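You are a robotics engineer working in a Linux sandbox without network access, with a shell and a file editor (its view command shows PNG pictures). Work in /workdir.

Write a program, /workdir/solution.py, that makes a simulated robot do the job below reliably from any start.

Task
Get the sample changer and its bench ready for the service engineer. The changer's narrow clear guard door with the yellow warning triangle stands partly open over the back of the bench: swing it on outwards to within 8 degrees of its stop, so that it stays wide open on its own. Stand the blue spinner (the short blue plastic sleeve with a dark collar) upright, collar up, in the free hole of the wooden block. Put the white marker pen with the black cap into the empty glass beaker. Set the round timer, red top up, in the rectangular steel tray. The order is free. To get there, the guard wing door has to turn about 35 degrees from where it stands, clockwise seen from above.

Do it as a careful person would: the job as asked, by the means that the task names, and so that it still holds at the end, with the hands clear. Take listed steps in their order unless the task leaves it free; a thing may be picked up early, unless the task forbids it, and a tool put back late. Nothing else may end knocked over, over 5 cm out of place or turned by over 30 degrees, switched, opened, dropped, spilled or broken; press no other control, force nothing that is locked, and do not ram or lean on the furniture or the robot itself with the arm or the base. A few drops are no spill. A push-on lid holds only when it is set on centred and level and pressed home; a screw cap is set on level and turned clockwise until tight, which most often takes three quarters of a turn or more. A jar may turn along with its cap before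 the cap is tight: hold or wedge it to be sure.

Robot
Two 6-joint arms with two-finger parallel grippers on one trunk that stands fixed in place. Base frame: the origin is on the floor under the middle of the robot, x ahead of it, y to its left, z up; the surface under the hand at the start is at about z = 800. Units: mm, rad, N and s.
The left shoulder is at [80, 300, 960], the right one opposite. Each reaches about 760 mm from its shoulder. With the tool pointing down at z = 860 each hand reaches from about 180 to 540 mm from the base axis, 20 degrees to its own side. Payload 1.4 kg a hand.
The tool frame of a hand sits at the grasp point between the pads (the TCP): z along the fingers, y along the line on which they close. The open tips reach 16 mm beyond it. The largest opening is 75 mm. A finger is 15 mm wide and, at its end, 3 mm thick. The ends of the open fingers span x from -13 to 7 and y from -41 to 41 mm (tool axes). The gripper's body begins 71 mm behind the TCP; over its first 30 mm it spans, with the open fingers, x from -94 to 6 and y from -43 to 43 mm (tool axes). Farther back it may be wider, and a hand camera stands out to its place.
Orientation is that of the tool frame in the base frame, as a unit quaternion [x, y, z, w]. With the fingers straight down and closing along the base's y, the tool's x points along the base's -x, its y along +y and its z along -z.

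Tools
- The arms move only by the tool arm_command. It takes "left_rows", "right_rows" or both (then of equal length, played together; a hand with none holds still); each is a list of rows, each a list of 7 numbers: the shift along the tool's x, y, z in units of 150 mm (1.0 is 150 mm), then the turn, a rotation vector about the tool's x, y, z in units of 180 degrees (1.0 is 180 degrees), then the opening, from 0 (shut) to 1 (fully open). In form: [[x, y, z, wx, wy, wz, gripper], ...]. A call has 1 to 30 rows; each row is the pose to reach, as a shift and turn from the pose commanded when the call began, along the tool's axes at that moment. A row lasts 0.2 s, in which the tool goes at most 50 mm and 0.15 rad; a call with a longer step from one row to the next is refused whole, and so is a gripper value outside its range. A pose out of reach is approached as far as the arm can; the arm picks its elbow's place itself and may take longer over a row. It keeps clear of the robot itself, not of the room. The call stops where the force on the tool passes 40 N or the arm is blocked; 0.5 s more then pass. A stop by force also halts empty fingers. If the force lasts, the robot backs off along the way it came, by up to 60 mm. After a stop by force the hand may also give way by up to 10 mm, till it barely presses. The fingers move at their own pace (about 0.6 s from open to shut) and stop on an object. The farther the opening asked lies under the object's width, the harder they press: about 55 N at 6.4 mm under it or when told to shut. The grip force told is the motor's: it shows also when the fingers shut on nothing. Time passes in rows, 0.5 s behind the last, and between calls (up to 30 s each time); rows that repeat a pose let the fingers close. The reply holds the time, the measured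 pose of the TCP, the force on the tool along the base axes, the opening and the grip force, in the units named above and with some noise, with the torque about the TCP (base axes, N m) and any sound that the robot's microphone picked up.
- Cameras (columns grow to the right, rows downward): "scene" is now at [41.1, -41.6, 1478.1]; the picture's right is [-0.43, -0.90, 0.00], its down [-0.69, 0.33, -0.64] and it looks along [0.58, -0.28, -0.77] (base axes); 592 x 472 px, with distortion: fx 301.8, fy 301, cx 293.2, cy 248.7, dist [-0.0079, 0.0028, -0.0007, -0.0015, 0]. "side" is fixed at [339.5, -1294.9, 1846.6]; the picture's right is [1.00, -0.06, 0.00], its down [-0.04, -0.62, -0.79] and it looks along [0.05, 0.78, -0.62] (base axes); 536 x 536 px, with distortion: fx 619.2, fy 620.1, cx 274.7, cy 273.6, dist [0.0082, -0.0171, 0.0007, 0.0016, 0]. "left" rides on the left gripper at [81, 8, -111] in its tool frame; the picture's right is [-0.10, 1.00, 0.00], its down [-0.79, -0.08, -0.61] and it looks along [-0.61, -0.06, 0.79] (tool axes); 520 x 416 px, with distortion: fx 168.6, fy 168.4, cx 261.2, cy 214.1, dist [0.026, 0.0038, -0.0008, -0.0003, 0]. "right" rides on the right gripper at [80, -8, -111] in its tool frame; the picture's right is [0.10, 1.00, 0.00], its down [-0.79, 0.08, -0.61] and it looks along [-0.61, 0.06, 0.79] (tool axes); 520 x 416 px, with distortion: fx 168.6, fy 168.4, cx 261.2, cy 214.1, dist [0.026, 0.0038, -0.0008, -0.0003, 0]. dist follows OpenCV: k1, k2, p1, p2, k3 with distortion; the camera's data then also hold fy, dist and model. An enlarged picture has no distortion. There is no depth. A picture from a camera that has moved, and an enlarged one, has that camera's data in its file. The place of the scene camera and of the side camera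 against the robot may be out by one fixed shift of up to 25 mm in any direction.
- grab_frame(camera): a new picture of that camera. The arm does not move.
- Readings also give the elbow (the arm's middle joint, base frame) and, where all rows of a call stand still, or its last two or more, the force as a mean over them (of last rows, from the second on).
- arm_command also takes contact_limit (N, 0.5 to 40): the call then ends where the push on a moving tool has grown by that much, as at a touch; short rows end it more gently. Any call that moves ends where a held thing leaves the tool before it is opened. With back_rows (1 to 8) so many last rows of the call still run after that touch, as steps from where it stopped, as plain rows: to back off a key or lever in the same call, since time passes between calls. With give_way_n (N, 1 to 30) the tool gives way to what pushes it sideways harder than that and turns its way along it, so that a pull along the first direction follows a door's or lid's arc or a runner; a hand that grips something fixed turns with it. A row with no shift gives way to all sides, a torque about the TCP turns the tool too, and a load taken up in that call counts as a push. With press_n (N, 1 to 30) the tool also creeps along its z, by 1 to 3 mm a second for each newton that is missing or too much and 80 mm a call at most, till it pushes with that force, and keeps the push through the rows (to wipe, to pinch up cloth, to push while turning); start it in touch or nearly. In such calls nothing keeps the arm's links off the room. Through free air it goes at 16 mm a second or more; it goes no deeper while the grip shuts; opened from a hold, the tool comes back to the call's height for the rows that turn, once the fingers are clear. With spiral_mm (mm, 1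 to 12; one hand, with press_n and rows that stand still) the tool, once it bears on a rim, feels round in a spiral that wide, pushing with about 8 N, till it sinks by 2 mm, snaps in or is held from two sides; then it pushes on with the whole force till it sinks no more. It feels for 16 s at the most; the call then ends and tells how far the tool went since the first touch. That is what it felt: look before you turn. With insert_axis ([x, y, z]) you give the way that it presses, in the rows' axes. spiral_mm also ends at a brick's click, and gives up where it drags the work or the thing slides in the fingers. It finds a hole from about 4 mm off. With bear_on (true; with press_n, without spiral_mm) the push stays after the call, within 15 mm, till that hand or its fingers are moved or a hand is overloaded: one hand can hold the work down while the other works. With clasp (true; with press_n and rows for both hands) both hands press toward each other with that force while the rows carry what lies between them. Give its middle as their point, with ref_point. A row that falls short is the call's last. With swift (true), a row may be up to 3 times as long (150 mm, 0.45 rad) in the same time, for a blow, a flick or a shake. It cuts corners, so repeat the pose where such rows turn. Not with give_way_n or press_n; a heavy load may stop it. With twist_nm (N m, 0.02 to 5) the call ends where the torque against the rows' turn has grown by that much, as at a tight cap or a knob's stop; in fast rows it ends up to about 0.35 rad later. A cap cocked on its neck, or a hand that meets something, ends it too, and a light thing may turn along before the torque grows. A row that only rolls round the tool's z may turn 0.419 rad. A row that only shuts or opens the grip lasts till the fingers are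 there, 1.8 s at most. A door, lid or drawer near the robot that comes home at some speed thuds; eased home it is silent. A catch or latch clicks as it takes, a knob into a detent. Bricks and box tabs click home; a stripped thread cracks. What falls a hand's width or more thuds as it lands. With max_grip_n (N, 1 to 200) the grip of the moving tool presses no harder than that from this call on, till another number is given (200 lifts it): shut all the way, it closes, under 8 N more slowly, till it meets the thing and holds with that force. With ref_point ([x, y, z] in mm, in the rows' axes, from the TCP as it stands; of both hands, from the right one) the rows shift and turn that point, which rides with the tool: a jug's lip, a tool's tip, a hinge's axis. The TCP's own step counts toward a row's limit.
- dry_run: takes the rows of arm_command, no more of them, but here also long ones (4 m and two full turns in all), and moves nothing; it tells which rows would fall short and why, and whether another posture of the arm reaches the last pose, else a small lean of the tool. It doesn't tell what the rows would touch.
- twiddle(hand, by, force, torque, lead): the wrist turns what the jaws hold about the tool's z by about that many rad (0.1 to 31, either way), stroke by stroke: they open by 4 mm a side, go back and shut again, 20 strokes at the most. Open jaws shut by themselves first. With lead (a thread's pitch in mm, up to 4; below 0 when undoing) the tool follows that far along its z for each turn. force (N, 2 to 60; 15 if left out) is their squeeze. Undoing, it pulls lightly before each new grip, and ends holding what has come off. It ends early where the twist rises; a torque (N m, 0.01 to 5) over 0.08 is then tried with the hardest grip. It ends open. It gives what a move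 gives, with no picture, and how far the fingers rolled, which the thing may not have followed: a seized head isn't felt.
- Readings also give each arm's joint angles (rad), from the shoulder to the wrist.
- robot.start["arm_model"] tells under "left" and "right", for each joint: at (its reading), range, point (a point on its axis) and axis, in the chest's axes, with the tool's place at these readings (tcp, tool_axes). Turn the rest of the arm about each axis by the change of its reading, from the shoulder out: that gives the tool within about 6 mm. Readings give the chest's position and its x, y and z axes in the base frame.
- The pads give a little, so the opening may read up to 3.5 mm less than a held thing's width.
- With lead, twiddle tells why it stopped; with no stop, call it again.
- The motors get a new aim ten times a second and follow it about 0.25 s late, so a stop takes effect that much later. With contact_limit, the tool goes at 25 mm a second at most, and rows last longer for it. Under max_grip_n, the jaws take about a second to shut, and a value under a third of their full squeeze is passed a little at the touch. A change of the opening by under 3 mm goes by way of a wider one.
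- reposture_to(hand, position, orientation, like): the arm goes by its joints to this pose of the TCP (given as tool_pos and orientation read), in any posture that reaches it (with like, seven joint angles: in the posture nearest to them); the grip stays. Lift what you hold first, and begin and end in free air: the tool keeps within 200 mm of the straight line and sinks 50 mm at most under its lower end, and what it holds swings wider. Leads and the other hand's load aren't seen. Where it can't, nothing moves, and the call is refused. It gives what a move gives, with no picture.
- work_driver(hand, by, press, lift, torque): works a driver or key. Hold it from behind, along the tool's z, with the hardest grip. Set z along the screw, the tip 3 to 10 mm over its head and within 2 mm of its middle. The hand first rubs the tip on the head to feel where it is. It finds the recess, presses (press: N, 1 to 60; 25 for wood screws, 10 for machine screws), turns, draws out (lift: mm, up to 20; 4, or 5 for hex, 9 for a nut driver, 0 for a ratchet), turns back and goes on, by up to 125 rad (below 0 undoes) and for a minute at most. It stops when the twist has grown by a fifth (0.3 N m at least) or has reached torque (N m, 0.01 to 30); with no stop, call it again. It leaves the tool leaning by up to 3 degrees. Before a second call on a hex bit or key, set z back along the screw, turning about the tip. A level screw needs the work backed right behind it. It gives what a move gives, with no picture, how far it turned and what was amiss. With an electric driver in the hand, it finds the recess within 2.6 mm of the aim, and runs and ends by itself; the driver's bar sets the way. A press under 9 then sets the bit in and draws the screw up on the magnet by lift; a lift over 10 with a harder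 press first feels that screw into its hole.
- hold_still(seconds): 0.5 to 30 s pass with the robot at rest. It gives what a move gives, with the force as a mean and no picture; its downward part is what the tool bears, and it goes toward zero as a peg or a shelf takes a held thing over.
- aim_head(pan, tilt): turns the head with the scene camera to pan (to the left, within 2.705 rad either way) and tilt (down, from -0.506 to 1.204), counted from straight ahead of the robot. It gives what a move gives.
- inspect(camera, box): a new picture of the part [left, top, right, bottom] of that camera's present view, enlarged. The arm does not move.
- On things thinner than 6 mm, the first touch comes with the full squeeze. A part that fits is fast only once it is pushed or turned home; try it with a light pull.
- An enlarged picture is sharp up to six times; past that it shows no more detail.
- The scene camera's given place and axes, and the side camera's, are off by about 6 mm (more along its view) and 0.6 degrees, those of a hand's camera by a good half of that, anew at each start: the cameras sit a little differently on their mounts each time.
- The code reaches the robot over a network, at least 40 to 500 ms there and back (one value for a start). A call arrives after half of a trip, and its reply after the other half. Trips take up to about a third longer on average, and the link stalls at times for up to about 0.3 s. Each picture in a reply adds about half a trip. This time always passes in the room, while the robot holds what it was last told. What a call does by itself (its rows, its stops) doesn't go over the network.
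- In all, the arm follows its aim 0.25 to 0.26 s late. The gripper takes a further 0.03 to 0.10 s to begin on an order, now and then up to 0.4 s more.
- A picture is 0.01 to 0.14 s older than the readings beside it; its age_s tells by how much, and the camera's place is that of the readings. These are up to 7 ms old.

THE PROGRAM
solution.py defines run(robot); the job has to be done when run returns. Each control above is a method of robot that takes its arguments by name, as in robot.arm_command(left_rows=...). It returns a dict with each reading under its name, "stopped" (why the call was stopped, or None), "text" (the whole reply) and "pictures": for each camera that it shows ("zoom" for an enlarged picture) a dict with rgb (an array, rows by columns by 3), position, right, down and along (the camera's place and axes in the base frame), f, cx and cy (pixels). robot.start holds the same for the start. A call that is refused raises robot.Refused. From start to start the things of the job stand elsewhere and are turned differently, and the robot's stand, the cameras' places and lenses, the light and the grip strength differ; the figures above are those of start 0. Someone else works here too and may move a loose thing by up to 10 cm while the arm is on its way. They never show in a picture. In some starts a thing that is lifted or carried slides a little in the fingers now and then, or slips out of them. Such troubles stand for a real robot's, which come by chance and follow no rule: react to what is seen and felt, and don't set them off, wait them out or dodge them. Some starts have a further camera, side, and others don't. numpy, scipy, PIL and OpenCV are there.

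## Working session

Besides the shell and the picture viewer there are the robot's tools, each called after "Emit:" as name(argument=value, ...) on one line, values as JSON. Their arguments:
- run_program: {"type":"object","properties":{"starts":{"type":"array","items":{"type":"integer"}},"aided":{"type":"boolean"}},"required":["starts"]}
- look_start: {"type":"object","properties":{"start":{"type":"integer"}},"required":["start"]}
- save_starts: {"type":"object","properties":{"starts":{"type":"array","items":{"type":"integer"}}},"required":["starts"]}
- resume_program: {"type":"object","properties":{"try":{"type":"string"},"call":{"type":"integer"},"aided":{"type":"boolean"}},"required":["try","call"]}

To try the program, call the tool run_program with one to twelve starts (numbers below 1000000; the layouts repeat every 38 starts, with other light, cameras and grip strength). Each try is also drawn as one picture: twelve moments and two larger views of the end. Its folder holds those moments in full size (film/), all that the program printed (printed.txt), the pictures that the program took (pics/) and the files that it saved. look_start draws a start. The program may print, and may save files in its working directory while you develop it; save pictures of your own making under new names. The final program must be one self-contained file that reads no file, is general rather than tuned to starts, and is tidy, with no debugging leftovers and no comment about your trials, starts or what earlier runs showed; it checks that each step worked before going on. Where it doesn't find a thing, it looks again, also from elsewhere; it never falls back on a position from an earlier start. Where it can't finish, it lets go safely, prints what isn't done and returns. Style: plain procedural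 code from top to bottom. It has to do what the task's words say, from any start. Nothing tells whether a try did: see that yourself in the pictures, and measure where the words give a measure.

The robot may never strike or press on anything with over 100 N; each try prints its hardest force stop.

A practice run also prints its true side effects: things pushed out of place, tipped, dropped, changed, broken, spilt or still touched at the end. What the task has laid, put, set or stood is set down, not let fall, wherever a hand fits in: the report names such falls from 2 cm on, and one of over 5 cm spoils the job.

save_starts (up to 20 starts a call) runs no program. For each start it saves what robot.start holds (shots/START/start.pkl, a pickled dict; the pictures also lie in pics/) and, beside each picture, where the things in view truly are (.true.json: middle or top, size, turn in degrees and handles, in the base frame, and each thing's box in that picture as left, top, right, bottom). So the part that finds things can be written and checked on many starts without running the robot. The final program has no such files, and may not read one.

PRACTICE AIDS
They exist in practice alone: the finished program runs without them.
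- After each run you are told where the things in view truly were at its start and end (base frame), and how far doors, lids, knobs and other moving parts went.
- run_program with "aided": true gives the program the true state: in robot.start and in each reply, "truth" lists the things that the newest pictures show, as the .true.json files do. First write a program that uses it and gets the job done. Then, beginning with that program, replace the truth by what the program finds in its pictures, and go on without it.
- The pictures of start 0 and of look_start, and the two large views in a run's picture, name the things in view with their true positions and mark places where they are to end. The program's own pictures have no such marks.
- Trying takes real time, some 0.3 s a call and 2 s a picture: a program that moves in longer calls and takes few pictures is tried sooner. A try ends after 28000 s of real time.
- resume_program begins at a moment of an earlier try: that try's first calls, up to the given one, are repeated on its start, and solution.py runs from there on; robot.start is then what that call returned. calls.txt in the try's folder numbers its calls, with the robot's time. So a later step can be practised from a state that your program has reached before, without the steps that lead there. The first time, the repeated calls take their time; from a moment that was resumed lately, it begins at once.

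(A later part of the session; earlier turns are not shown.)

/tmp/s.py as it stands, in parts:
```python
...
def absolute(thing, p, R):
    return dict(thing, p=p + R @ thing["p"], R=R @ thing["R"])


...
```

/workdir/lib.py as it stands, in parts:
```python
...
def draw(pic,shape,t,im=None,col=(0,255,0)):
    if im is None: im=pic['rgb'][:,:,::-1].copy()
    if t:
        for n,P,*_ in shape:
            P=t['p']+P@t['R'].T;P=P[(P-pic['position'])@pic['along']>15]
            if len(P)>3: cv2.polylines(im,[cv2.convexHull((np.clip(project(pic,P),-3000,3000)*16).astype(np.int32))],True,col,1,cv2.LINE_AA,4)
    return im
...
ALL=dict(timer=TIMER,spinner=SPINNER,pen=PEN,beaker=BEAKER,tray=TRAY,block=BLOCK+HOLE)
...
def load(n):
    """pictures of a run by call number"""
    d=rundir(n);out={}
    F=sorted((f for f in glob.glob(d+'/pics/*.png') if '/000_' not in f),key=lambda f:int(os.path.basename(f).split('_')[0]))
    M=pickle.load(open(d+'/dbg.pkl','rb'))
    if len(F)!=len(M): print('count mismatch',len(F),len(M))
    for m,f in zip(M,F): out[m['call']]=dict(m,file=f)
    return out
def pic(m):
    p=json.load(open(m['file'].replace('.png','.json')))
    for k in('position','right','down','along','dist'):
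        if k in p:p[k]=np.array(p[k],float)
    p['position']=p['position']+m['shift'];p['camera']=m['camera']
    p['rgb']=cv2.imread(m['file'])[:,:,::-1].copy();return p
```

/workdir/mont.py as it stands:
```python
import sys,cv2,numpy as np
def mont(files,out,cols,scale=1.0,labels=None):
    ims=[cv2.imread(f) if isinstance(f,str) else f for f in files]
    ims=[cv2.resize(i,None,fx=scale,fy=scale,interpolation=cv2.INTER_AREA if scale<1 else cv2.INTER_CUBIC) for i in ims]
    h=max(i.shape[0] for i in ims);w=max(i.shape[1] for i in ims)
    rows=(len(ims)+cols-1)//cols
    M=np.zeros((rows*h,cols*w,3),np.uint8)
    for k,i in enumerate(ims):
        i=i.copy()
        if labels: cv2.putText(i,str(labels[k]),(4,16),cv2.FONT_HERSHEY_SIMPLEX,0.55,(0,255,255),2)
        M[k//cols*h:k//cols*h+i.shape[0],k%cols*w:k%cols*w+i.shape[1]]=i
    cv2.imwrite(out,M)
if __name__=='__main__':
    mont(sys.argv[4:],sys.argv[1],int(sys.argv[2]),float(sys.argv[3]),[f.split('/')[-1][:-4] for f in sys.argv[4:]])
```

Emit:
run_program(starts=[1,3,5,11,16,22,29,37], aided=true)

```text
start 1: the program ran to its end; ended at 932 s after 657 calls; force stops 0; side effects: none; picture: runs/020_start1/film.png
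truly, at the start (base frame, mm): guard wing door middle [811.0, -108.0, 1194.0], turned to 65.0 degrees (shut 0.0, open 100.0); spare spinner middle [363.0, -49.0, 811.0], turned -90.0 degrees; free spinner block hole top [570.0, -140.0, 806.0], turned -90.0 degrees; marker pen middle [320.0, 70.0, 809.0], turned -90.0 degrees; lab beaker middle [436.0, 35.0, 847.0], turned -103.0 degrees; kitchen timer middle [286.0, -157.0, 817.0], turned -62.0 degrees; parts tray middle [350.0, -435.0, 812.0], turned 31.0 degrees; filled blue-capped tube middle [555.0, 294.0, 895.0], turned -90.0 degrees; filled red-capped tube middle [555.0, 326.0, 895.0], turned -90.0 degrees; filled green-capped tube middle [555.0, 262.0, 895.0], turned -90.0 degrees; filled yellow-capped tube middle [555.0, 230.0, 895.0], turned -90.0 degrees; tube rack middle [555.0, 230.0, 835.0], turned -90.0 degrees; tube cap middle [555.0, 294.0, 982.0], turned -90.0 degrees; dial middle [286.0, -157.0, 848.0], turned to 0.0 degrees (shut 0.0, open 355.0); tube cap middle [555.0, 326.0, 982.0], turned -90.0 degrees; empty white-capped tube middle [555.0, 198.0, 895.0], turned -90.0 degrees
truly, at the end (base frame, mm): guard wing door middle [811.0, -108.0, 1194.0], turned to 65.0 degrees (shut 0.0, open 100.0); spare spinner middle [572.0, -140.0, 843.0], turned 132.0 degrees; free spinner block hole top [573.0, -139.0, 806.0], turned -89.0 degrees; marker pen middle [401.0, 88.0, 808.0], turned 179.0 degrees; lab beaker middle [437.0, 34.0, 847.0], turned -103.0 degrees; kitchen timer middle [344.0, -439.0, 821.0], turned -180.0 degrees; parts tray middle [350.0, -435.0, 812.0], turned 31.0 degrees; dial middle [344.0, -439.0, 852.0], turned to 0.0 degrees (shut 0.0, open 355.0)
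truly, parts that move: guard wing door turns from 0 (shut) to 100 (open) degrees: 65 at the start, 65 to 65 on the way, 65 at the end; dial turns from 0 (shut) to 355 (open) degrees: 0 at the start, 0 to 0 on the way, 0 at the end; top bench drawer slides from 0 (shut) to 380 (open) mm: 0 at the start, 0 to 0 on the way, 0 at the end; mixer switch turns from -12 (shut) to 12 (open) degrees: -12 at the start, -12 to -12 on the way, -12 at the end
pen: it has been moved
pen: it has been moved
pen: it has been moved
pen: it has been moved
pen: the beaker is not where it was seen
pen: it is not where it was seen
pen: the beaker is not where it was seen
pen: the beaker is not where it was seen
pen: the beaker is not where it was seen
pen: the beaker is not where it was seen
pen: the beaker is not where it was seen
pen: the beaker is not where it was seen
pen: it slipped from the fingers
Not done: pen, door

start 3: the program ran to its end; ended at 320 s after 254 calls; force stops 0; side effects: none; picture: runs/020_start3/film.png
truly, at the start (base frame, mm): guard wing door middle [761.0, -108.0, 1194.0], turned to 65.0 degrees (shut 0.0, open 100.0); spare spinner middle [313.0, -49.0, 811.0], turned -90.0 degrees; free spinner block hole top [520.0, -140.0, 806.0], turned -90.0 degrees; marker pen middle [270.0, 70.0, 809.0], turned -90.0 degrees; lab beaker middle [406.0, -32.0, 847.0], turned -78.0 degrees; kitchen timer middle [301.0, -197.0, 817.0], turned 55.0 degrees; parts tray middle [366.0, -524.0, 812.0], turned 23.0 degrees; filled blue-capped tube middle [505.0, 294.0, 895.0], turned -90.0 degrees; filled red-capped tube middle [505.0, 326.0, 895.0], turned -90.0 degrees; filled green-capped tube middle [505.0, 262.0, 895.0], turned -90.0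 degrees; filled yellow-capped tube middle [505.0, 230.0, 895.0], turned -90.0 degrees; tube rack middle [505.0, 230.0, 835.0], turned -90.0 degrees; depth gauge middle [530.0, -260.0, 865.0], turned -90.0 degrees; dial middle [301.0, -197.0, 848.0], turned to 0.0 degrees (shut 0.0, open 355.0); tube cap middle [505.0, 294.0, 982.0], turned -90.0 degrees; empty white-capped tube middle [505.0, 198.0, 895.0], turned -90.0 degrees
truly, at the end (base frame, mm): guard wing door middle [709.0, -57.0, 1194.0], turned to 100.0 degrees (shut 0.0, open 100.0); spare spinner middle [520.0, -140.0, 843.0], turned 151.0 degrees; free spinner block hole top [521.0, -139.0, 806.0], turned -90.0 degrees; marker pen middle [452.0, 38.0, 867.0], turned -13.0 degrees; lab beaker middle [445.0, 44.0, 847.0], turned -76.0 degrees; kitchen timer middle [362.0, -524.0, 821.0], turned 48.0 degrees; parts tray middle [366.0, -524.0, 812.0], turned 23.0 degrees; dial middle [362.0, -524.0, 852.0], turned to 0.0 degrees (shut 0.0, open 355.0)
truly, parts that move: guard wing door turns from 0 (shut) to 100 (open) degrees: 65 at the start, 65 to 100 on the way, 100 at the end; dial turns from 0 (shut) to 355 (open) degrees: 0 at the start, 0 to 0 on the way, 0 at the end; top bench drawer slides from 0 (shut) to 380 (open) mm: 0 at the start, 0 to 0 on the way, 0 at the end; mixer switch turns from -12 (shut) to 12 (open) degrees: -12 at the start, -12 to -12 on the way, -12 at the end; rubber mixer cup slides from 0 (shut) to 4 (open) mm: -0 at the start, -0 to -0 on the way, -0 at the end
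All done.

start 5: the program ran to its end; ended at 370 s after 265 calls; force stops 0; side effects: none; picture: runs/020_start5/film.png
truly, at the start (base frame, mm): guard wing door middle [761.0, -8.0, 1194.0], turned to 65.0 degrees (shut 0.0, open 100.0); spare spinner middle [313.0, 51.0, 811.0], turned -90.0 degrees; free spinner block hole top [520.0, -40.0, 806.0], turned -90.0 degrees; marker pen middle [270.0, 170.0, 809.0], turned -90.0 degrees; lab beaker middle [409.0, 155.0, 847.0], turned -148.0 degrees; kitchen timer middle [269.0, -162.0, 817.0], turned 67.0 degrees; parts tray middle [293.0, -340.0, 812.0], turned -82.0 degrees; empty white-capped tube middle [505.0, 298.0, 895.0], turned -90.0 degrees; filled yellow-capped tube middle [505.0, 330.0, 895.0], turned -90.0 degrees; empty blue-capped tube middle [505.0, 266.0, 895.0], turned -90.0 degrees; tube rack middle [505.0, 330.0, 835.0], turned -90.0 degrees; filled green-capped tube middle [505.0, 362.0, 895.0], turned -90.0 degrees; filled blue-capped tube middle [505.0, 394.0, 895.0], turned -90.0 degrees; vial cap middle [535.0, -286.0, 861.0], turned -90.0 degrees; vial cap middle [535.0, -332.0, 861.0], turned -90.0 degrees; sample vial middle [535.0, -286.0, 834.0], turned -90.0 degrees
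truly, at the end (base frame, mm): guard wing door middle [709.0, 43.0, 1194.0], turned to 100.0 degrees (shut 0.0, open 100.0); spare spinner middle [526.0, -39.0, 843.0], turned 138.0 degrees; free spinner block hole top [524.0, -38.0, 806.0], turned -89.0 degrees; marker pen middle [421.0, 160.0, 870.0], turned 35.0 degrees; lab beaker middle [409.0, 155.0, 847.0], turned -148.0 degrees; kitchen timer middle [294.0, -342.0, 821.0], turned 150.0 degrees; parts tray middle [293.0, -340.0, 812.0], turned -82.0 degrees; dial middle [294.0, -342.0, 852.0], turned to 0.0 degrees (shut 0.0, open 355.0)
truly, parts that move: guard wing door turns from 0 (shut) to 100 (open) degrees: 65 at the start, 65 to 100 on the way, 100 at the end; dial turns from 0 (shut) to 355 (open) degrees: 0 at the start, 0 to 0 on the way, 0 at the end; top bench drawer slides from 0 (shut) to 380 (open) mm: 0 at the start, 0 to 0 on the way, 0 at the end; mixer switch turns from -12 (shut) to 12 (open) degrees: -12 at the start, -12 to -12 on the way, -12 at the end; rubber mixer cup slides from 0 (shut) to 4 (open) mm: -0 at the start, -0 to -0 on the way, -0 at the end
pen: it slipped from the fingers
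All done.

start 11: the program ran to its end; ended at 335 s after 283 calls; force stops 0; side effects: none; picture: runs/020_start11/film.png
truly, at the start (base frame, mm): guard wing door middle [761.0, 92.0, 1194.0], turned to 65.0 degrees (shut 0.0, open 100.0); spare spinner middle [313.0, 151.0, 811.0], turned -90.0 degrees; free spinner block hole top [520.0, 60.0, 806.0], turned -90.0 degrees; marker pen middle [270.0, 270.0, 809.0], turned -90.0 degrees; lab beaker middle [390.0, 257.0, 847.0], turned -147.0 degrees; kitchen timer middle [378.0, 15.0, 817.0], turned -92.0 degrees; parts tray middle [346.0, -314.0, 812.0], turned 10.0 degrees; vial cap middle [535.0, -278.0, 861.0], turned -90.0 degrees; sample vial middle [535.0, -278.0, 834.0], turned -90.0 degrees; vial cap middle [535.0, -232.0, 861.0], turned -90.0 degrees; sample vial middle [535.0, -232.0, 834.0], turned -90.0 degrees; vial cap middle [535.0, -186.0, 861.0], turned -90.0 degrees; vial rack middle [560.0, -255.0, 812.0], turned -90.0 degrees; sample vial middle [535.0, -186.0, 834.0], turned -90.0 degrees; vial cap middle [585.0, -278.0, 861.0], turned -90.0 degrees; sample vial middle [585.0, -278.0, 834.0], turned -90.0 degrees
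truly, at the end (base frame, mm): guard wing door middle [711.0, 139.0, 1194.0], turned to 98.1 degrees (shut 0.0, open 100.0); spare spinner middle [526.0, 64.0, 843.0], turned 143.0 degrees; free spinner block hole top [525.0, 63.0, 806.0], turned -89.0 degrees; marker pen middle [406.0, 262.0, 870.0], turned 46.0 degrees; lab beaker middle [393.0, 257.0, 847.0], turned -146.0 degrees; kitchen timer middle [364.0, -314.0, 821.0], turned -152.0 degrees; parts tray middle [346.0, -314.0, 812.0], turned 10.0 degrees
truly, parts that move: guard wing door turns from 0 (shut) to 100 (open) degrees: 65 at the start, 65 to 98.1 on the way, 98.1 at the end; dial turns from 0 (shut) to 355 (open) degrees: 0 at the start, 0 to 0.1 on the way, 0 at the end; mixer switch turns from -12 (shut) to 12 (open) degrees: -12 at the start, -12 to -12 on the way, -12 at the end; rubber mixer cup slides from 0 (shut) to 4 (open) mm: -0 at the start, -0 to -0 on the way, -0 at the end; lock key slides from 0 (shut) to 3 (open) mm: -0 at the start, -0 to -0 on the way, -0 at the end; console power switch turns from -12 (shut) to 12 (open) degrees: 12 at the start, 12 to 12 on the way, 12 at the end; tune key slides from 0 (shut) to 3 (open) mm: -0 at the start, -0 to -0 on the way, -0 at the end
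All done.

start 16: the program ran to its end; ended at 274 s after 280 calls; force stops 0; side effects: none; picture: runs/020_start16/film.png
truly, at the start (base frame, mm): guard wing door middle [761.0, -8.0, 1194.0], turned to 65.0 degrees (shut 0.0, open 100.0); spare spinner middle [313.0, 51.0, 811.0], turned -90.0 degrees; free spinner block hole top [520.0, -40.0, 806.0], turned -90.0 degrees; marker pen middle [270.0, 170.0, 809.0], turned -90.0 degrees; lab beaker middle [363.0, 212.0, 847.0], turned 180.0 degrees; kitchen timer middle [300.0, -72.0, 817.0], turned -54.0 degrees; parts tray middle [382.0, -361.0, 812.0], turned -85.0 degrees; empty white-capped tube middle [505.0, 298.0, 895.0], turned -90.0 degrees; filled yellow-capped tube middle [505.0, 330.0, 895.0], turned -90.0 degrees; empty blue-capped tube middle [505.0, 266.0, 895.0], turned -90.0 degrees; tube rack middle [505.0, 330.0, 835.0], turned -90.0 degrees; filled green-capped tube middle [505.0, 362.0, 895.0], turned -90.0 degrees; vial cap middle [535.0, -286.0, 861.0], turned -90.0 degrees; filled blue-capped tube middle [505.0, 394.0, 895.0], turned -90.0 degrees; vial cap middle [535.0, -332.0, 861.0], turned -90.0 degrees; tube cap middle [505.0, 298.0, 982.0], turned -90.0 degrees
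truly, at the end (base frame, mm): guard wing door middle [709.0, 43.0, 1194.0], turned to 100.0 degrees (shut 0.0, open 100.0); spare spinner middle [592.0, -45.0, 812.0], turned 86.0 degrees; free spinner block hole top [520.0, -40.0, 806.0], turned -90.0 degrees; marker pen middle [377.0, 212.0, 870.0], turned 31.0 degrees; lab beaker middle [365.0, 211.0, 847.0], turned 180.0 degrees; kitchen timer middle [384.0, -364.0, 821.0], turned -107.0 degrees; parts tray middle [382.0, -361.0, 812.0], turned -85.0 degrees
truly, parts that move: guard wing door turns from 0 (shut) to 100 (open) degrees: 65 at the start, 65 to 100 on the way, 100 at the end; dial turns from 0 (shut) to 355 (open) degrees: 0 at the start, 0 to 0 on the way, 0 at the end; top bench drawer slides from 0 (shut) to 380 (open) mm: 0 at the start, 0 to 0 on the way, 0 at the end; rubber mixer cup slides from 0 (shut) to 4 (open) mm: -0 at the start, -0 to -0 on the way, -0 at the end; mixer switch turns from -12 (shut) to 12 (open) degrees: -12 at the start, -12 to -12 on the way, -12 at the end
Not done: spinner

start 22: the program ran to its end; ended at 968 s after 658 calls; force stops 0; side effects: none; picture: runs/020_start22/film.png
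truly, at the start (base frame, mm): guard wing door middle [761.0, 92.0, 1194.0], turned to 65.0 degrees (shut 0.0, open 100.0); spare spinner middle [313.0, 151.0, 811.0], turned -90.0 degrees; free spinner block hole top [520.0, 60.0, 806.0], turned -90.0 degrees; marker pen middle [270.0, 270.0, 809.0], turned -90.0 degrees; lab beaker middle [422.0, 194.0, 847.0], turned -14.0 degrees; kitchen timer middle [373.0, -66.0, 817.0], turned -146.0 degrees; parts tray middle [334.0, -306.0, 812.0], turned 21.0 degrees; empty blue-capped tube middle [505.0, 366.0, 895.0], turned -90.0 degrees; bare spinner middle [520.0, 240.0, 843.0], turned -90.0 degrees; vial cap middle [535.0, -278.0, 861.0], turned -90.0 degrees; empty white-capped tube middle [505.0, 398.0, 895.0], turned -90.0 degrees; sample vial middle [535.0, -278.0, 834.0], turned -90.0 degrees; vial cap middle [535.0, -232.0, 861.0], turned -90.0 degrees; tube cap middle [505.0, 366.0, 982.0], turned -90.0 degrees; bare spinner middle [520.0, 195.0, 843.0], turned -71.0 degrees; sample vial middle [535.0, -232.0, 834.0], turned -90.0 degrees
truly, at the end (base frame, mm): guard wing door middle [709.0, 143.0, 1194.0], turned to 100.0 degrees (shut 0.0, open 100.0); spare spinner middle [585.0, 55.0, 812.0], turned 88.0 degrees; free spinner block hole top [520.0, 60.0, 806.0], turned -90.0 degrees; marker pen middle [427.0, 190.0, 870.0], turned -165.0 degrees; lab beaker middle [438.0, 195.0, 847.0], turned -11.0 degrees; kitchen timer middle [329.0, -298.0, 821.0], turned -169.0 degrees; parts tray middle [334.0, -306.0, 812.0], turned 21.0 degrees
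truly, parts that move: guard wing door turns from 0 (shut) to 100 (open) degrees: 65 at the start, 65 to 100 on the way, 100 at the end; dial turns from 0 (shut) to 355 (open) degrees: 0 at the start, 0 to 0 on the way, 0 at the end; top bench drawer slides from 0 (shut) to 380 (open) mm: 0 at the start, 0 to 0 on the way, 0 at the end; rubber mixer cup slides from 0 (shut) to 4 (open) mm: -0 at the start, -0 to -0 on the way, -0 at the end; mixer switch turns from -12 (shut) to 12 (open) degrees: -12 at the start, -12 to -12 on the way, -12 at the end; lock key slides from 0 (shut) to 3 (open) mm: -0 at the start, -0 to -0 on the way, -0 at the end; console power switch turns from -12 (shut) to 12 (open) degrees: 12 at the start, 12 to 12 on the way, 12 at the end; tune key slides from 0 (shut) to 3 (open) mm: -0 at the start, -0 to -0 on the way, -0 at the end
pen: the beaker is not where it was seen
pen: the beaker is not where it was seen
pen: the beaker is not where it was seen
pen: the beaker is not where it was seen
pen: the beaker is not where it was seen
spinner: there is no room at its place
pen: the beaker is not where it was seen
Not done: spinner

start 29: the program ran to its end; ended at 370 s after 378 calls; force stops 0; side effects: timer tipped; kitchen timer was let fall 4 cm into its place; picture: runs/020_start29/film.png
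truly, at the start (base frame, mm): guard wing door middle [811.0, -158.0, 1194.0], turned to 65.0 degrees (shut 0.0, open 100.0); spare spinner middle [363.0, -99.0, 811.0], turned -90.0 degrees; free spinner block hole top [570.0, -190.0, 806.0], turned -90.0 degrees; marker pen middle [320.0, 20.0, 809.0], turned -90.0 degrees; lab beaker middle [419.0, 124.0, 847.0], turned -136.0 degrees; kitchen timer middle [403.0, -219.0, 817.0], turned -12.0 degrees; parts tray middle [336.0, -424.0, 812.0], turned -54.0 degrees; dial middle [403.0, -219.0, 848.0], turned to 0.0 degrees (shut 0.0, open 355.0); filled red-capped tube middle [555.0, 276.0, 895.0], turned -90.0 degrees; filled blue-capped tube middle [555.0, 244.0, 895.0], turned -90.0 degrees; filled green-capped tube middle [555.0, 212.0, 895.0], turned -90.0 degrees; depth gauge middle [580.0, -310.0, 865.0], turned -90.0 degrees; tube cap middle [555.0, 276.0, 982.0], turned -90.0 degrees; tube cap middle [555.0, 244.0, 982.0], turned -90.0 degrees; filled yellow-capped tube middle [555.0, 180.0, 895.0], turned -90.0 degrees; tube rack middle [555.0, 180.0, 835.0], turned -90.0 degrees
truly, at the end (base frame, mm): guard wing door middle [759.0, -107.0, 1194.0], turned to 100.0 degrees (shut 0.0, open 100.0); spare spinner middle [575.0, -189.0, 843.0], turned 148.0 degrees; free spinner block hole top [575.0, -189.0, 806.0], turned -89.0 degrees; marker pen middle [431.0, 133.0, 869.0], turned 45.0 degrees; lab beaker middle [421.0, 126.0, 847.0], turned -137.0 degrees; kitchen timer middle [380.0, -263.0, 831.0], turned -58.0 degrees; parts tray middle [336.0, -424.0, 812.0], turned -54.0 degrees
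truly, parts that move: guard wing door turns from 0 (shut) to 100 (open) degrees: 65 at the start, 65 to 100 on the way, 100 at the end; dial turns from 0 (shut) to 355 (open) degrees: 0 at the start, 0 to 2.7 on the way, 1 at the end; top bench drawer slides from 0 (shut) to 380 (open) mm: 0 at the start, 0 to 0 on the way, 0 at the end
timer: it is not where it was seen
timer: it slipped from the fingers
Not done: timer

start 37: the program ran to its end; ended at 288 s after 230 calls; force stops 0; side effects: none; picture: runs/020_start37/film.png
truly, at the start (base frame, mm): guard wing door middle [761.0, -8.0, 1194.0], turned to 65.0 degrees (shut 0.0, open 100.0); spare spinner middle [313.0, 51.0, 811.0], turned -90.0 degrees; free spinner block hole top [520.0, -40.0, 806.0], turned -90.0 degrees; marker pen middle [270.0, 170.0, 809.0], turned -90.0 degrees; lab beaker middle [412.0, 205.0, 847.0], turned 16.0 degrees; kitchen timer middle [237.0, -225.0, 817.0], turned -19.0 degrees; parts tray middle [425.0, -332.0, 812.0], turned -91.0 degrees; empty white-capped tube middle [505.0, 298.0, 895.0], turned -90.0 degrees; filled yellow-capped tube middle [505.0, 330.0, 895.0], turned -90.0 degrees; empty blue-capped tube middle [505.0, 266.0, 895.0], turned -90.0 degrees; tube rack middle [505.0, 330.0, 835.0], turned -90.0 degrees; filled green-capped tube middle [505.0, 362.0, 895.0], turned -90.0 degrees; vial cap middle [535.0, -286.0, 861.0], turned -90.0 degrees; filled blue-capped tube middle [505.0, 394.0, 895.0], turned -90.0 degrees; vial cap middle [535.0, -332.0, 861.0], turned -90.0 degrees; sample vial middle [535.0, -286.0, 834.0], turned -90.0 degrees
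truly, at the end (base frame, mm): guard wing door middle [709.0, 43.0, 1194.0], turned to 100.0 degrees (shut 0.0, open 100.0); spare spinner middle [526.0, -38.0, 843.0], turned 139.0 degrees; free spinner block hole top [525.0, -37.0, 806.0], turned -88.0 degrees; marker pen middle [427.0, 206.0, 870.0], turned 25.0 degrees; lab beaker middle [413.0, 205.0, 847.0], turned 16.0 degrees; kitchen timer middle [421.0, -332.0, 821.0], turned 25.0 degrees; parts tray middle [425.0, -332.0, 812.0], turned -91.0 degrees
truly, parts that move: guard wing door turns from 0 (shut) to 100 (open) degrees: 65 at the start, 65 to 100 on the way, 100 at the end; dial turns from 0 (shut) to 355 (open) degrees: 0 at the start, 0 to 0 on the way, 0 at the end; top bench drawer slides from 0 (shut) to 380 (open) mm: 0 at the start, 0 to 0 on the way, 0 at the end; mixer switch turns from -12 (shut) to 12 (open) degrees: -12 at the start, -12 to -12 on the way, -12 at the end; rubber mixer cup slides from 0 (shut) to 4 (open) mm: -0 at the start, -0 to -0 on the way, -0 at the end
All done.
```

```bash
cd /workdir; ./L 20 16 | grep -v "seen " | tail -52 | cut -c1-190; python3 t27.py 20
```

```text
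[49 50] foot [ 382.7 -367.9  809. ]
[62 59] plan (0.56 spinner left 3.14 0.00 {p [340.9 117.1 808. ] x [ -2.7  -4.4 -57.1] z [-29.5 -48.9   5.2] s 0.83})
[68 70] far spinner {p [350.6  38.  807.7] x [ -2.6   0.  -57.2] z [-57.    5.5   2.6] s 0.90} shift [  5.2 -14.7  -0. ]
[70 71] near spinner {p [349.   38.8 810.6] x [ -2.7   0.1 -57.2] z [-57.    5.7   2.7] s 0.88} [-1.6  1.1  3.1]
[72 72] near spinner {p [348.8  38.5 810. ] x [ -2.8   0.2 -57.2] z [-57.    5.6   2.8] s 0.87} [-0.2 -0.4 -0.5]
[73 74] grasp spinner [282.3  44.1 822.1] truth (313.00 51.00 811.00)
[77 77] in hand spinner [1.2 0.  8.8] 89.12 -> [-5.2 -0.5 15.7] [89.1 -0.2] (0.77 0.37 0.47 0.18 0.35 0.67 0.35 0.25)
[96 99] plan (1.01 spinner left 0.00 0.52 None)
[102 113] far spinner {p [346.4 111.1 807.8] x [ -2.3  -4.1 -57.1] z [-29.3 -49.    4.7] s 1.00} shift [-1.  -2.1 -0. ]
[105 115] near spinner {p [343.4 112.3 808.9] x [ -1.7  -2.8 -57.2] z [-29.1 -49.2   3.3] s 1.00} [-2.7  0.9 -0.6]
[108 117] near spinner {p [343.6 112.4 808.1] x [ -1.2  -2.4 -57.2] z [-29.  -49.4   2.6] s 0.98} [ 0.4  0.  -1.6]
[109 118] grasp spinner [309.4  53.5 820.1] truth (325.00 90.00 811.00)
[113 122] in hand spinner [-4.2  0.   7.8] -55.56 -> [-1.4  0.   6.3] [-55.6  -0.8] (0.98 0.72 0.90 0.67 0.83 0.77 0.42 0.25)
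[113 122] placing 1.00 15.00 45 55.43
[118 130] confirm block ([ 1.7 10.7  9.1] [ 0.6 -1.9 57.3] 0.89)
[118 130] in hand spinner [-1.4  0.   6.3] -55.57 -> [-1.4  0.   6.3] [-55.6  -0.8] (0.23 0.17 0.15 0.18 0.15 0.08 -0.03 -0.10)
[122 133] in hand spinner [-1.4  0.   6.3] -55.57 -> [-1.4  0.   6.3] [-55.6  -0.8] (0.22 0.20 0.05 0.17 0.00 0.03 -0.03 -0.05)
[122 133] hole [517.1 -38.1 863.6] 1.00 gap [ 2.3  2.5 41.5] [ 0.1 -0. ]
[122 133] truth spinner [ 29.   5. 139.] 52 110.00 (911.00 979.00)
[124 134] in hand spinner [-1.4  0.   6.3] -55.57 -> [-1.4  0.   6.3] [-55.6  -0.8] (0.28 0.13 0.13 0.13 0.12 -0.03 0.03 -0.10)
[124 134] hole [516.9 -39.1 863.9] 1.00 gap [-2.4 -0.7 16.8] [1.1 1.1]
[124 134] truth spinner [ 26.   9. 113.] 52 111.00 (885.00 953.00)
[126 135] in hand spinner [-1.4  0.   6.3] -55.57 -> [-1.4  0.   6.3] [-55.6  -0.8] (0.25 0.15 0.13 0.15 0.13 -0.05 0.03 -0.08)
[126 135] hole [516.9 -39.3 863.8] 1.00 gap [-1.9  0.1 17.9] [1.1 1. ]
[126 135] truth spinner [ 27.   9. 116.] 52 111.00 (888.00 955.00)
[128 136] in hand spinner [-1.4  0.   6.3] -55.57 -> [-1.4  0.   6.3] [-55.6  -0.8] (0.25 0.15 0.13 0.15 0.15 -0.03 0.05 -0.07)
[128 136] hole [516.3 -40.1 863.7] 1.00 gap [-1.5  0.4 18.4] [0.8 0.9]
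[128 136] truth spinner [ 27.   8. 116.] 52 111.00 (888.00 955.00)
[130 138] in hand spinner [-1.4  0.   6.3] -55.57 -> [-1.4  0.   6.3] [-55.6  -0.8] (0.22 0.12 0.08 0.15 0.08 0.03 0.02 -0.05)
[130 138] hole [516.1 -41.  863.3] 1.00 gap [ 0.2  1.8 12.4] [0.4 0.5]
[130 138] truth spinner [ 28.   7. 109.] 52 111.00 (882.00 949.00)
[132 139] in hand spinner [-1.4  0.   6.3] -55.57 -> [-1.4  0.   6.3] [-55.6  -0.8] (0.28 0.15 0.18 0.17 0.22 -0.07 -0.10 -0.10)
[132 139] hole [515.6 -42.1 863.2] 1.00 gap [-1.8 -0.7 -0.9] [0.9 1. ]
[132 139] truth spinner [26.  9. 96.] 52 111.00 (868.00 936.00)
[134 140] in hand spinner [-1.4  0.   6.3] -55.57 -> [-1.4  0.   6.3] [-55.6  -0.8] (0.28 0.13 0.17 0.15 0.23 -0.07 -0.05 -0.06)
[134 140] hole [515.8 -41.8 863.3] 1.00 gap [-1.6 -0.3 -0.2] [0.8 1. ]
[134 140] truth spinner [27.  9. 96.] 52 111.00 (869.00 936.00)
[135 146] depth 46.21
[168 170] plan (1.01 pen left 0.00 0.52 None)
[174 181] far pen {p [279.  229.5 809.2] x [  0.   -0.8 -57.3] z [ -4.4 -57.1   0.8] s 0.88} shift [-1.4  1.3  0. ]
[176 183] near pen {p [276.8 229.7 809.3] x [ -0.2  -0.7 -57.3] z [ -4.  -57.2   0.8] s 0.93} [-1.6  0.1 -0. ]
[178 184] near pen {p [276.8 229.7 809.4] x [ -0.1  -0.7 -57.3] z [ -4.  -57.2   0.7] s 0.93} [ 0.1 -0.   0.1]
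[180 186] grasp pen [268.2 111.7 820.8] truth (270.00 170.00 809.00)
[183 189] in hand pen [-4.6 -0.   8.7] -59.48 -> [-3.9  1.  10.6] [-59.9  -0.3] (0.95 0.39 0.41 0.43 0.32 0.84 0.18 0.07)
[183 189] placing 1.18 15.00 70 49.32
[187 195] in hand pen [-3.9  1.  10.6] -59.93 -> [-4.9  1.6  9.8] [-59.6  -0.2] (0.92 0.28 0.35 0.27 0.22 0.30 0.23 0.24)
[187 195] confirm beaker ([ 5.  11.5  4.8] [-1.4 -1.8 57.3] 0.63)
[191 206] depth 93.17
[265 236] door {p [816.6  96.2   0. ] x [-30.4 -48.6   0. ] z [ 0.   0.  57.3] s 0.88}
[265 236] door 24.00 0.48
[280 274] door {p [816.6  99.2   0. ] x [-52.3 -23.3   0. ] z [ 0.   0.  57.3] s 0.91} 34.00
!! Not done: spinner
020_start1/ r az  45 centre-gap -2.9 dz 1.8 tilt 2.0 est -0.2 rise 1.3 blocktilt 1.2 | last gap [-0.  -0.1  4.8] drift 4.7 depth 51.50
020_start11 r az  45 centre-gap -1.3 dz 1.0 tilt 1.0 est -0.2 rise 3.2 blocktilt -4.3 | last gap [-0.5  0.6  0.8] drift 2.5 depth 52.47
020_start16 l az  15 centre-gap 27.6 dz 10.0 tilt 52.0 est 0.6 rise 2.6 blocktilt 0.1 | last gap [-1.6 -0.3 -0.2] drift 4.8 depth 46.21
020_start22 r az  45 centre-gap -8.7 dz 2.9 tilt 8.3 est -7.1 rise 0.7 blocktilt -1.5 | last gap [-0.6 -1.   1.1] drift 3.8 depth 23.15
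020_start22 l az  22 centre-gap 25.3 dz 7.7 tilt 40.0 est -0.6 rise 2.7 blocktilt -3.3 | last gap [-0.8  0.2  2. ] drift 4.6 depth 48.48
020_start29 r az  45 centre-gap -1.6 dz 1.4 tilt 0.0 est 0.5 rise 3.9 blocktilt -2.3 | last gap [-0.7 -0.1  5.7] drift 2.2 depth 52.30
020_start3/ r az  45 centre-gap -2.1 dz 1.1 tilt 1.0 est -0.2 rise 1.7 blocktilt 0.8 | last gap [ 0.1 -0.5  4.8] drift 3.5 depth 51.20
020_start37 r az  38 centre-gap -6.8 dz 2.8 tilt 5.0 est -1.3 rise 2.6 blocktilt -2.5 | last gap [0.7 0.5 2.2] drift 3.2 depth 35.71
020_start5/ r az  38 centre-gap -5.4 dz 2.4 tilt 4.0 est -0.7 rise 3.1 blocktilt -1.2 | last gap [-0.2 -0.5  4.7] drift 3.2 depth 44.36
```

```bash
cd /workdir && grep -n -A14 "grasp spinner .309" runs/020_start16/log.txt | cut -c1-200; cat > t31.py <<'E'
from lib import *
n=(int(sys.argv[1]),int(sys.argv[2]));M=load(n);ims=[]
for k in map(int,sys.argv[3:]):
    m=M[k];P=pic(m);im=P['rgb'][:,:,::-1].copy()
    if m['held'][1]: draw(P,ALL[m['held'][0]],absolute(m['held'][1],*m['pose']),im)
    for nm,t in m['things'].items():
        if nm in ALL: draw(P,ALL[nm],t,im,(0,0,255))
    im=cv2.resize(im,(520,416));cv2.putText(im,str(k),(5,20),0,.7,(255,0,255),2);ims.append(im)
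while len(ims)%3 and len(ims)>3: ims.append(np.zeros_like(ims[0]))
cv2.imwrite('v/a.png',np.vstack([np.hstack(ims[i:i+3]) for i in range(0,len(ims),3)]))
E
python3 t31.py 20 16 113 118 122
```

```text
106:[109 118] grasp spinner [309.4  53.5 820.1] truth (325.00 90.00 811.00)
107-    #110 mv l n4 to [309.4  53.5 820.1] err [-0.9  0.1 -0.5] rot 0.2 F [0.  1.2 1.8] open 23.8  
108-    #111 mv l n3 to [308.5  53.6 859.6] err [ -2.    3.6 -12.1] rot 1.2 F [ 0.1 -0.6 -1.6] open 23.8  
109-    #112 mv l n1 to [308.5  53.6 859.6] err [-0.7  0.6 -1.4] rot 0.4 F [ 2.6 -5.1 -1.9] open 23.8  
110-[113 122] in hand spinner [-4.2  0.   7.8] -55.56 -> [-1.4  0.   6.3] [-55.6  -0.8] (0.98 0.72 0.90 0.67 0.83 0.77 0.42 0.25)
111-[113 122] placing 1.00 15.00 45 55.43
112-[114 122] way room 28 lift 0 0
113-    #116 mv l n25 to [436.9 -45.  947.1] err [-3.1 -2.  10.5] rot 0.8 F [-4.3  5.8 -1.1] open 23.8  
114-    #117 mv l n5 to [471.5 -61.6 981.4] err [ 0.8  0.7 -0.6] rot 0.3 F [-3.5  5.2 -2.1] open 23.8  
115-[118 130] confirm block ([ 1.7 10.7  9.1] [ 0.6 -1.9 57.3] 0.89)
116-[118 130] in hand spinner [-1.4  0.   6.3] -55.57 -> [-1.4  0.   6.3] [-55.6  -0.8] (0.23 0.17 0.15 0.18 0.15 0.08 -0.03 -0.10)
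117-    #119 mv l n4 to [515.4 -44.8 974.4] err [-0.   0.5  5.1] rot 1.4 F [-9.   8.5 -3.9] open 23.8  
118-    #120 mv l n1 to [515.4 -44.8 974.4] err [ 1.  -0.5  3. ] rot 0.6 F [-7.9  8.  -2.5] open 23.8  
119-    #121 mv l n1 to [515.4 -44.8 974.4] err [ 0.2 -0.9  0.9] rot 0.3 F [-1.1  0.2  0.3] open 23.8  
120-[122 133] in hand spinner [-1.4  0.   6.3] -55.57 -> [-1.4  0.   6.3] [-55.6  -0.8] (0.22 0.20 0.05 0.17 0.00 0.03 -0.03 -0.05)
```

View /workdir/v/a.png

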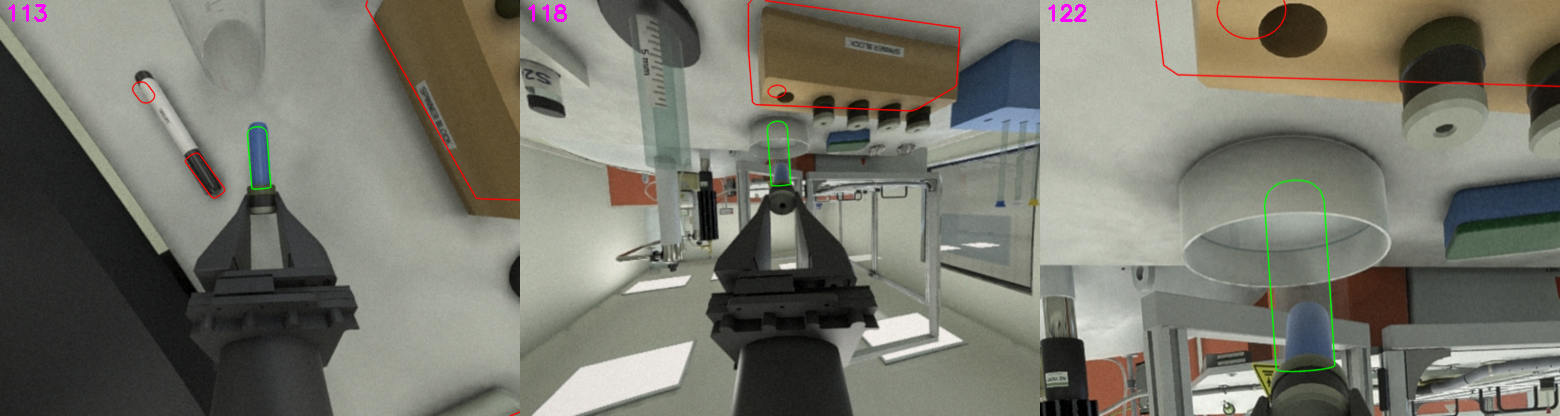

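```bash
cd /workdir && grep -v "seen \|way room" runs/020_start29/log.txt | sed -n 8,62p | cut -c1-185
```

```text
    #8 mv r n19 to [  26.6 -557.4 1084.1] err [-0.5  0.7 -2.6] rot 0.6 F [ 1.3  1.2 -1.7] open 75.0  
[11 18] row {p [561.5 -84.5 800. ] x [  0.2 -57.3   0. ] z [ 0.   0.  57.3] s 0.83}
[27 18] plan (1.09 timer right 2.09 -0.30 None)
    #28 mv r n4 to [  26.2 -556.3 1081.4] err [ 0.   0.  -0.1] rot 0.0 F [ 0.2 -0.5 -0.2] open 75.0  
    #30 mv r n24 to [ 395.9 -205.1  912. ] err [-2.1  0.5  3.2] rot 0.9 F [-6.6 -3.1 -1.7] open 75.0  
[31 30] far timer {p [ 404.1 -211.   804.6] x [57.2 -2.7  0.4] z [-0.5 -2.1 57.3] s 1.00} shift [ 7.7 -7.8  0. ]
    #32 mv r n2 to [ 403.6 -212.9  896.5] err [3.6 2.6 2.1] rot 0.7 F [-2.5 -0.2  1.7] open 75.0  
    #33 mv r n1 to [ 403.6 -212.9  896.5] err [ 0.6 -1.  -0.8] rot 0.4 F [2.  1.6 2.4] open 75.0  
[34 32] near timer {p [ 403.8 -211.9  805.3] x [57.1 -4.9  0.3] z [-0.6 -2.5 57.2] s 1.00} [-0.4 -1.3  0.7]
    #35 mv r n1 to [ 403.3 -214.2  889.3] err [-0.9 -0.5  1.6] rot 0.3 F [-0.7  1.   1.8] open 75.0  
[36 33] near timer {p [ 403.8 -211.9  805.3] x [57.1 -4.9  0.3] z [-0.6 -2.5 57.2] s 0.00} [0. 0. 0.]
!! timer: it is not where it was seen
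    #37 mv r n3 to [ 402.4 -214.7  935.9] err [ -2.2  -1.  -10.3] rot 1.3 F [ 1.3  0.5 -1.8] open 75.0  
    #38 mv r n1 to [ 402.4 -214.7  935.9] err [-0.4 -0.2  0.4] rot 0.1 F [-3.2 -1.1 -2.4] open 75.0  
    #40 mv r n23 to [  26.6 -557.4 1084.1] err [-1.1 -1.8 -0.8] rot 0.8 F [ 0.9 -1.1  0.4] open 75.0  
[48 41] plan (1.09 timer right 2.36 -0.30 None)
    #49 mv r n4 to [  25.5 -559.2 1083.3] err [-0.2  0.1 -0.1] rot 0.0 F [ 0.1 -1.7  0.6] open 75.0  
    #51 mv r n23 to [ 413.2 -264.5  912. ] err [0.  4.4 4. ] rot 1.3 F [ 2.5 -0.1  2.8] open 75.0  
[52 50] far timer {p [ 414.  -264.7  805. ] x [57.3  0.9  0.7] z [-0.7 -1.8 57.3] s 1.00} shift [ 0.2 -1.8  0. ]
    #53 mv r n2 to [ 413.3 -266.3  897. ] err [0.5 2.6 0.8] rot 0.5 F [1.2 1.  2. ] open 75.0  
    #54 mv r n1 to [ 413.3 -266.3  897. ] err [-1.4 -2.  -3.9] rot 0.9 F [1.4 0.3 0.4] open 75.0  
    #55 mv r n1 to [ 413.3 -266.3  897. ] err [-1.  -0.9 -3.9] rot 0.6 F [-2.2 -0.7 -1.2] open 75.0  
    #56 mv r n1 to [ 413.3 -266.3  897. ] err [-0.3 -1.2 -2. ] rot 0.2 F [ 2.4  1.3 -1.2] open 75.0  
[57 53] near timer {p [ 413.7 -265.7  806.2] x [57.3 -1.3  0.7] z [-0.8 -2.  57.3] s 1.00} [-0.4 -1.2  1.1]
    #58 mv r n1 to [ 413.  -267.6  890.1] err [1.8 1.3 3.4] rot 0.4 F [ 3.2 -0.1  1.4] open 75.0  
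    #59 mv r n1 to [ 413.  -267.6  890.1] err [-0.1  0.5  0.6] rot 0.2 F [ 2.2  1.1 -0.5] open 75.0  
[60 55] near timer {p [ 413.4 -266.2  805.9] x [57.3 -1.8  0.8] z [-0.8 -2.  57.3] s 1.00} [-0.4 -0.5 -0.2]
    #61 mv r n7 to [ 412.6 -268.1  827.9] err [1.8 0.3 6. ] rot 1.1 F [0.1 0.5 1.4] open 75.0  
    #62 mv r n1 to [ 412.6 -268.1  827.9] err [-1.2 -0.7 -1.9] rot 0.3 F [-1.  -0.1  0.6] open 75.0  
[62 58] grasp timer [ 411.4 -268.8  826. ] truth (412.00 -271.00 817.00)
    #63 mv r n4 to [ 411.4 -268.8  826. ] err [ 0.   0.  -0.1] rot 0.2 F [-1.1  0.9  1. ] open 61.4  
    #64 mv r n3 to [ 411.4 -268.8  865.9] err [ -6.   -0.7 -11.5] rot 1.9 F [-4.3  0.1 -2.9] open 61.4  
    #65 mv r n1 to [ 411.4 -268.8  865.9] err [ 1.  -0.1  4.2] rot 0.3 F [-2.   0.2 -0.3] open 59.8  
[66 62] in hand timer [ -9.9  -0.  -31.4] -17.82 -> [ 2.9 -0.9  9.7] [-18.1  -1.6] (0.00 -0.10 -0.10 -0.10 -0.10 -0.10 -0.10 0.78)
[66 62] placing 1.19 30.00 0 50.37
    #69 mv r n2 to [ 412.4 -268.9  920.1] err [-0.5 -0.4 -4.3] rot 0.4 F [-1.3 -0.4 -5.1] open 58.2  
    #70 mv r n15 to [ 338.6 -417.2  950.1] err [27.3 57.1 -5.7] rot 32.0 F [-5.1  0.7 -1.4] open 0.0  stopped in row 11 (right hand): the held thing left the tool; the commanded pose is
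        ['stopped in row 11 (right hand): the held thing left the tool; the commanded pose is now the measured one']
!! timer: it slipped from the fingers
    #71 mv r n4 to [ 365.9 -360.1  944.4] err [0.3 0.1 0.9] rot 0.1 F [0.  0.  0.8] open 74.6  
    #72 mv r n3 to [ 366.2 -360.   990.3] err [ 0.8 -0.6 -2.9] rot 0.4 F [-2.2  0.4 -1.6] open 74.6  
    #74 mv r n19 to [  26.6 -557.4 1084.1] err [ 1.6 -1.9  1.9] rot 0.7 F [ 1.1 -2.2 -0.1] open 74.6  
[98 81] plan (0.58 pen right 3.14 -0.30 {p [462.  -34.2 809. ] x [ -0.   -0.  -57.3] z [-49.8  28.3   0. ] s 0.66})
    #99 mv r n4 to [  27.4 -557.6 1085.4] err [-0.1  0.   0.1] rot 0.2 F [ 1.8 -0.2 -0.6] open 74.6  
    #101 mv r n25 to [ 411.  -285.3  973. ] err [-1.7 -3.9  1.6] rot 0.8 F [-4.5  0.2 -0.1] open 74.6  
    #102 mv r n11 to [320.2 -25.9 909. ] err [1.2 0.4 2.8] rot 0.5 F [-2.4 -2.6  1. ] open 74.6  
[103 93] far pen {p [319.1 100.4 819.9] x [ -0.    3.8 -57.2] z [ -0.6 -57.2  -3.8] s 0.95} shift [-2.3  8.5  0. ]
    #104 mv r n4 to [317.9 -17.4 862.2] err [1.6 1.1 2.1] rot 0.7 F [ 0.9 -0.4  2.5] open 37.7  
[105 94] near pen {p [318.2  98.4 819.4] x [ -0.    3.5 -57.2] z [ -0.6 -57.2  -3.5] s 0.95} [-1. -2.  0.]
    #106 mv r n1 to [316.9 -19.4 854.2] err [-0.5  1.4  0. ] rot 0.4 F [ 1.7 -0.1  3.3] open 37.7  
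[107 96] near pen {p [318.2  98.3 819.6] x [ -0.1   3.5 -57.2] z [ -0.6 -57.2  -3.5] s 0.92} [ 0.1 -0.1  0.2]
    #108 mv r n4 to [317.  -19.5 822.4] err [-1.3  0.3 -0.2] rot 0.3 F [-0.3 -0.9  1.2] open 37.7  
[108 97] grasp pen [315.7 -19.2 822.2] truth (320.00 20.00 809.00)
    #109 mv r n4 to [315.7 -19.2 822.2] err [ 0.3 -0.8 -0.5] rot 0.3 F [-0.9 -0.6  0.8] open 19.0  
    #110 mv r n3 to [316.  -20.  861.7] err [ -3.   -3.3 -10.9] rot 1.5 F [-1.1 -1.3 -3. ] open 19.0  
```

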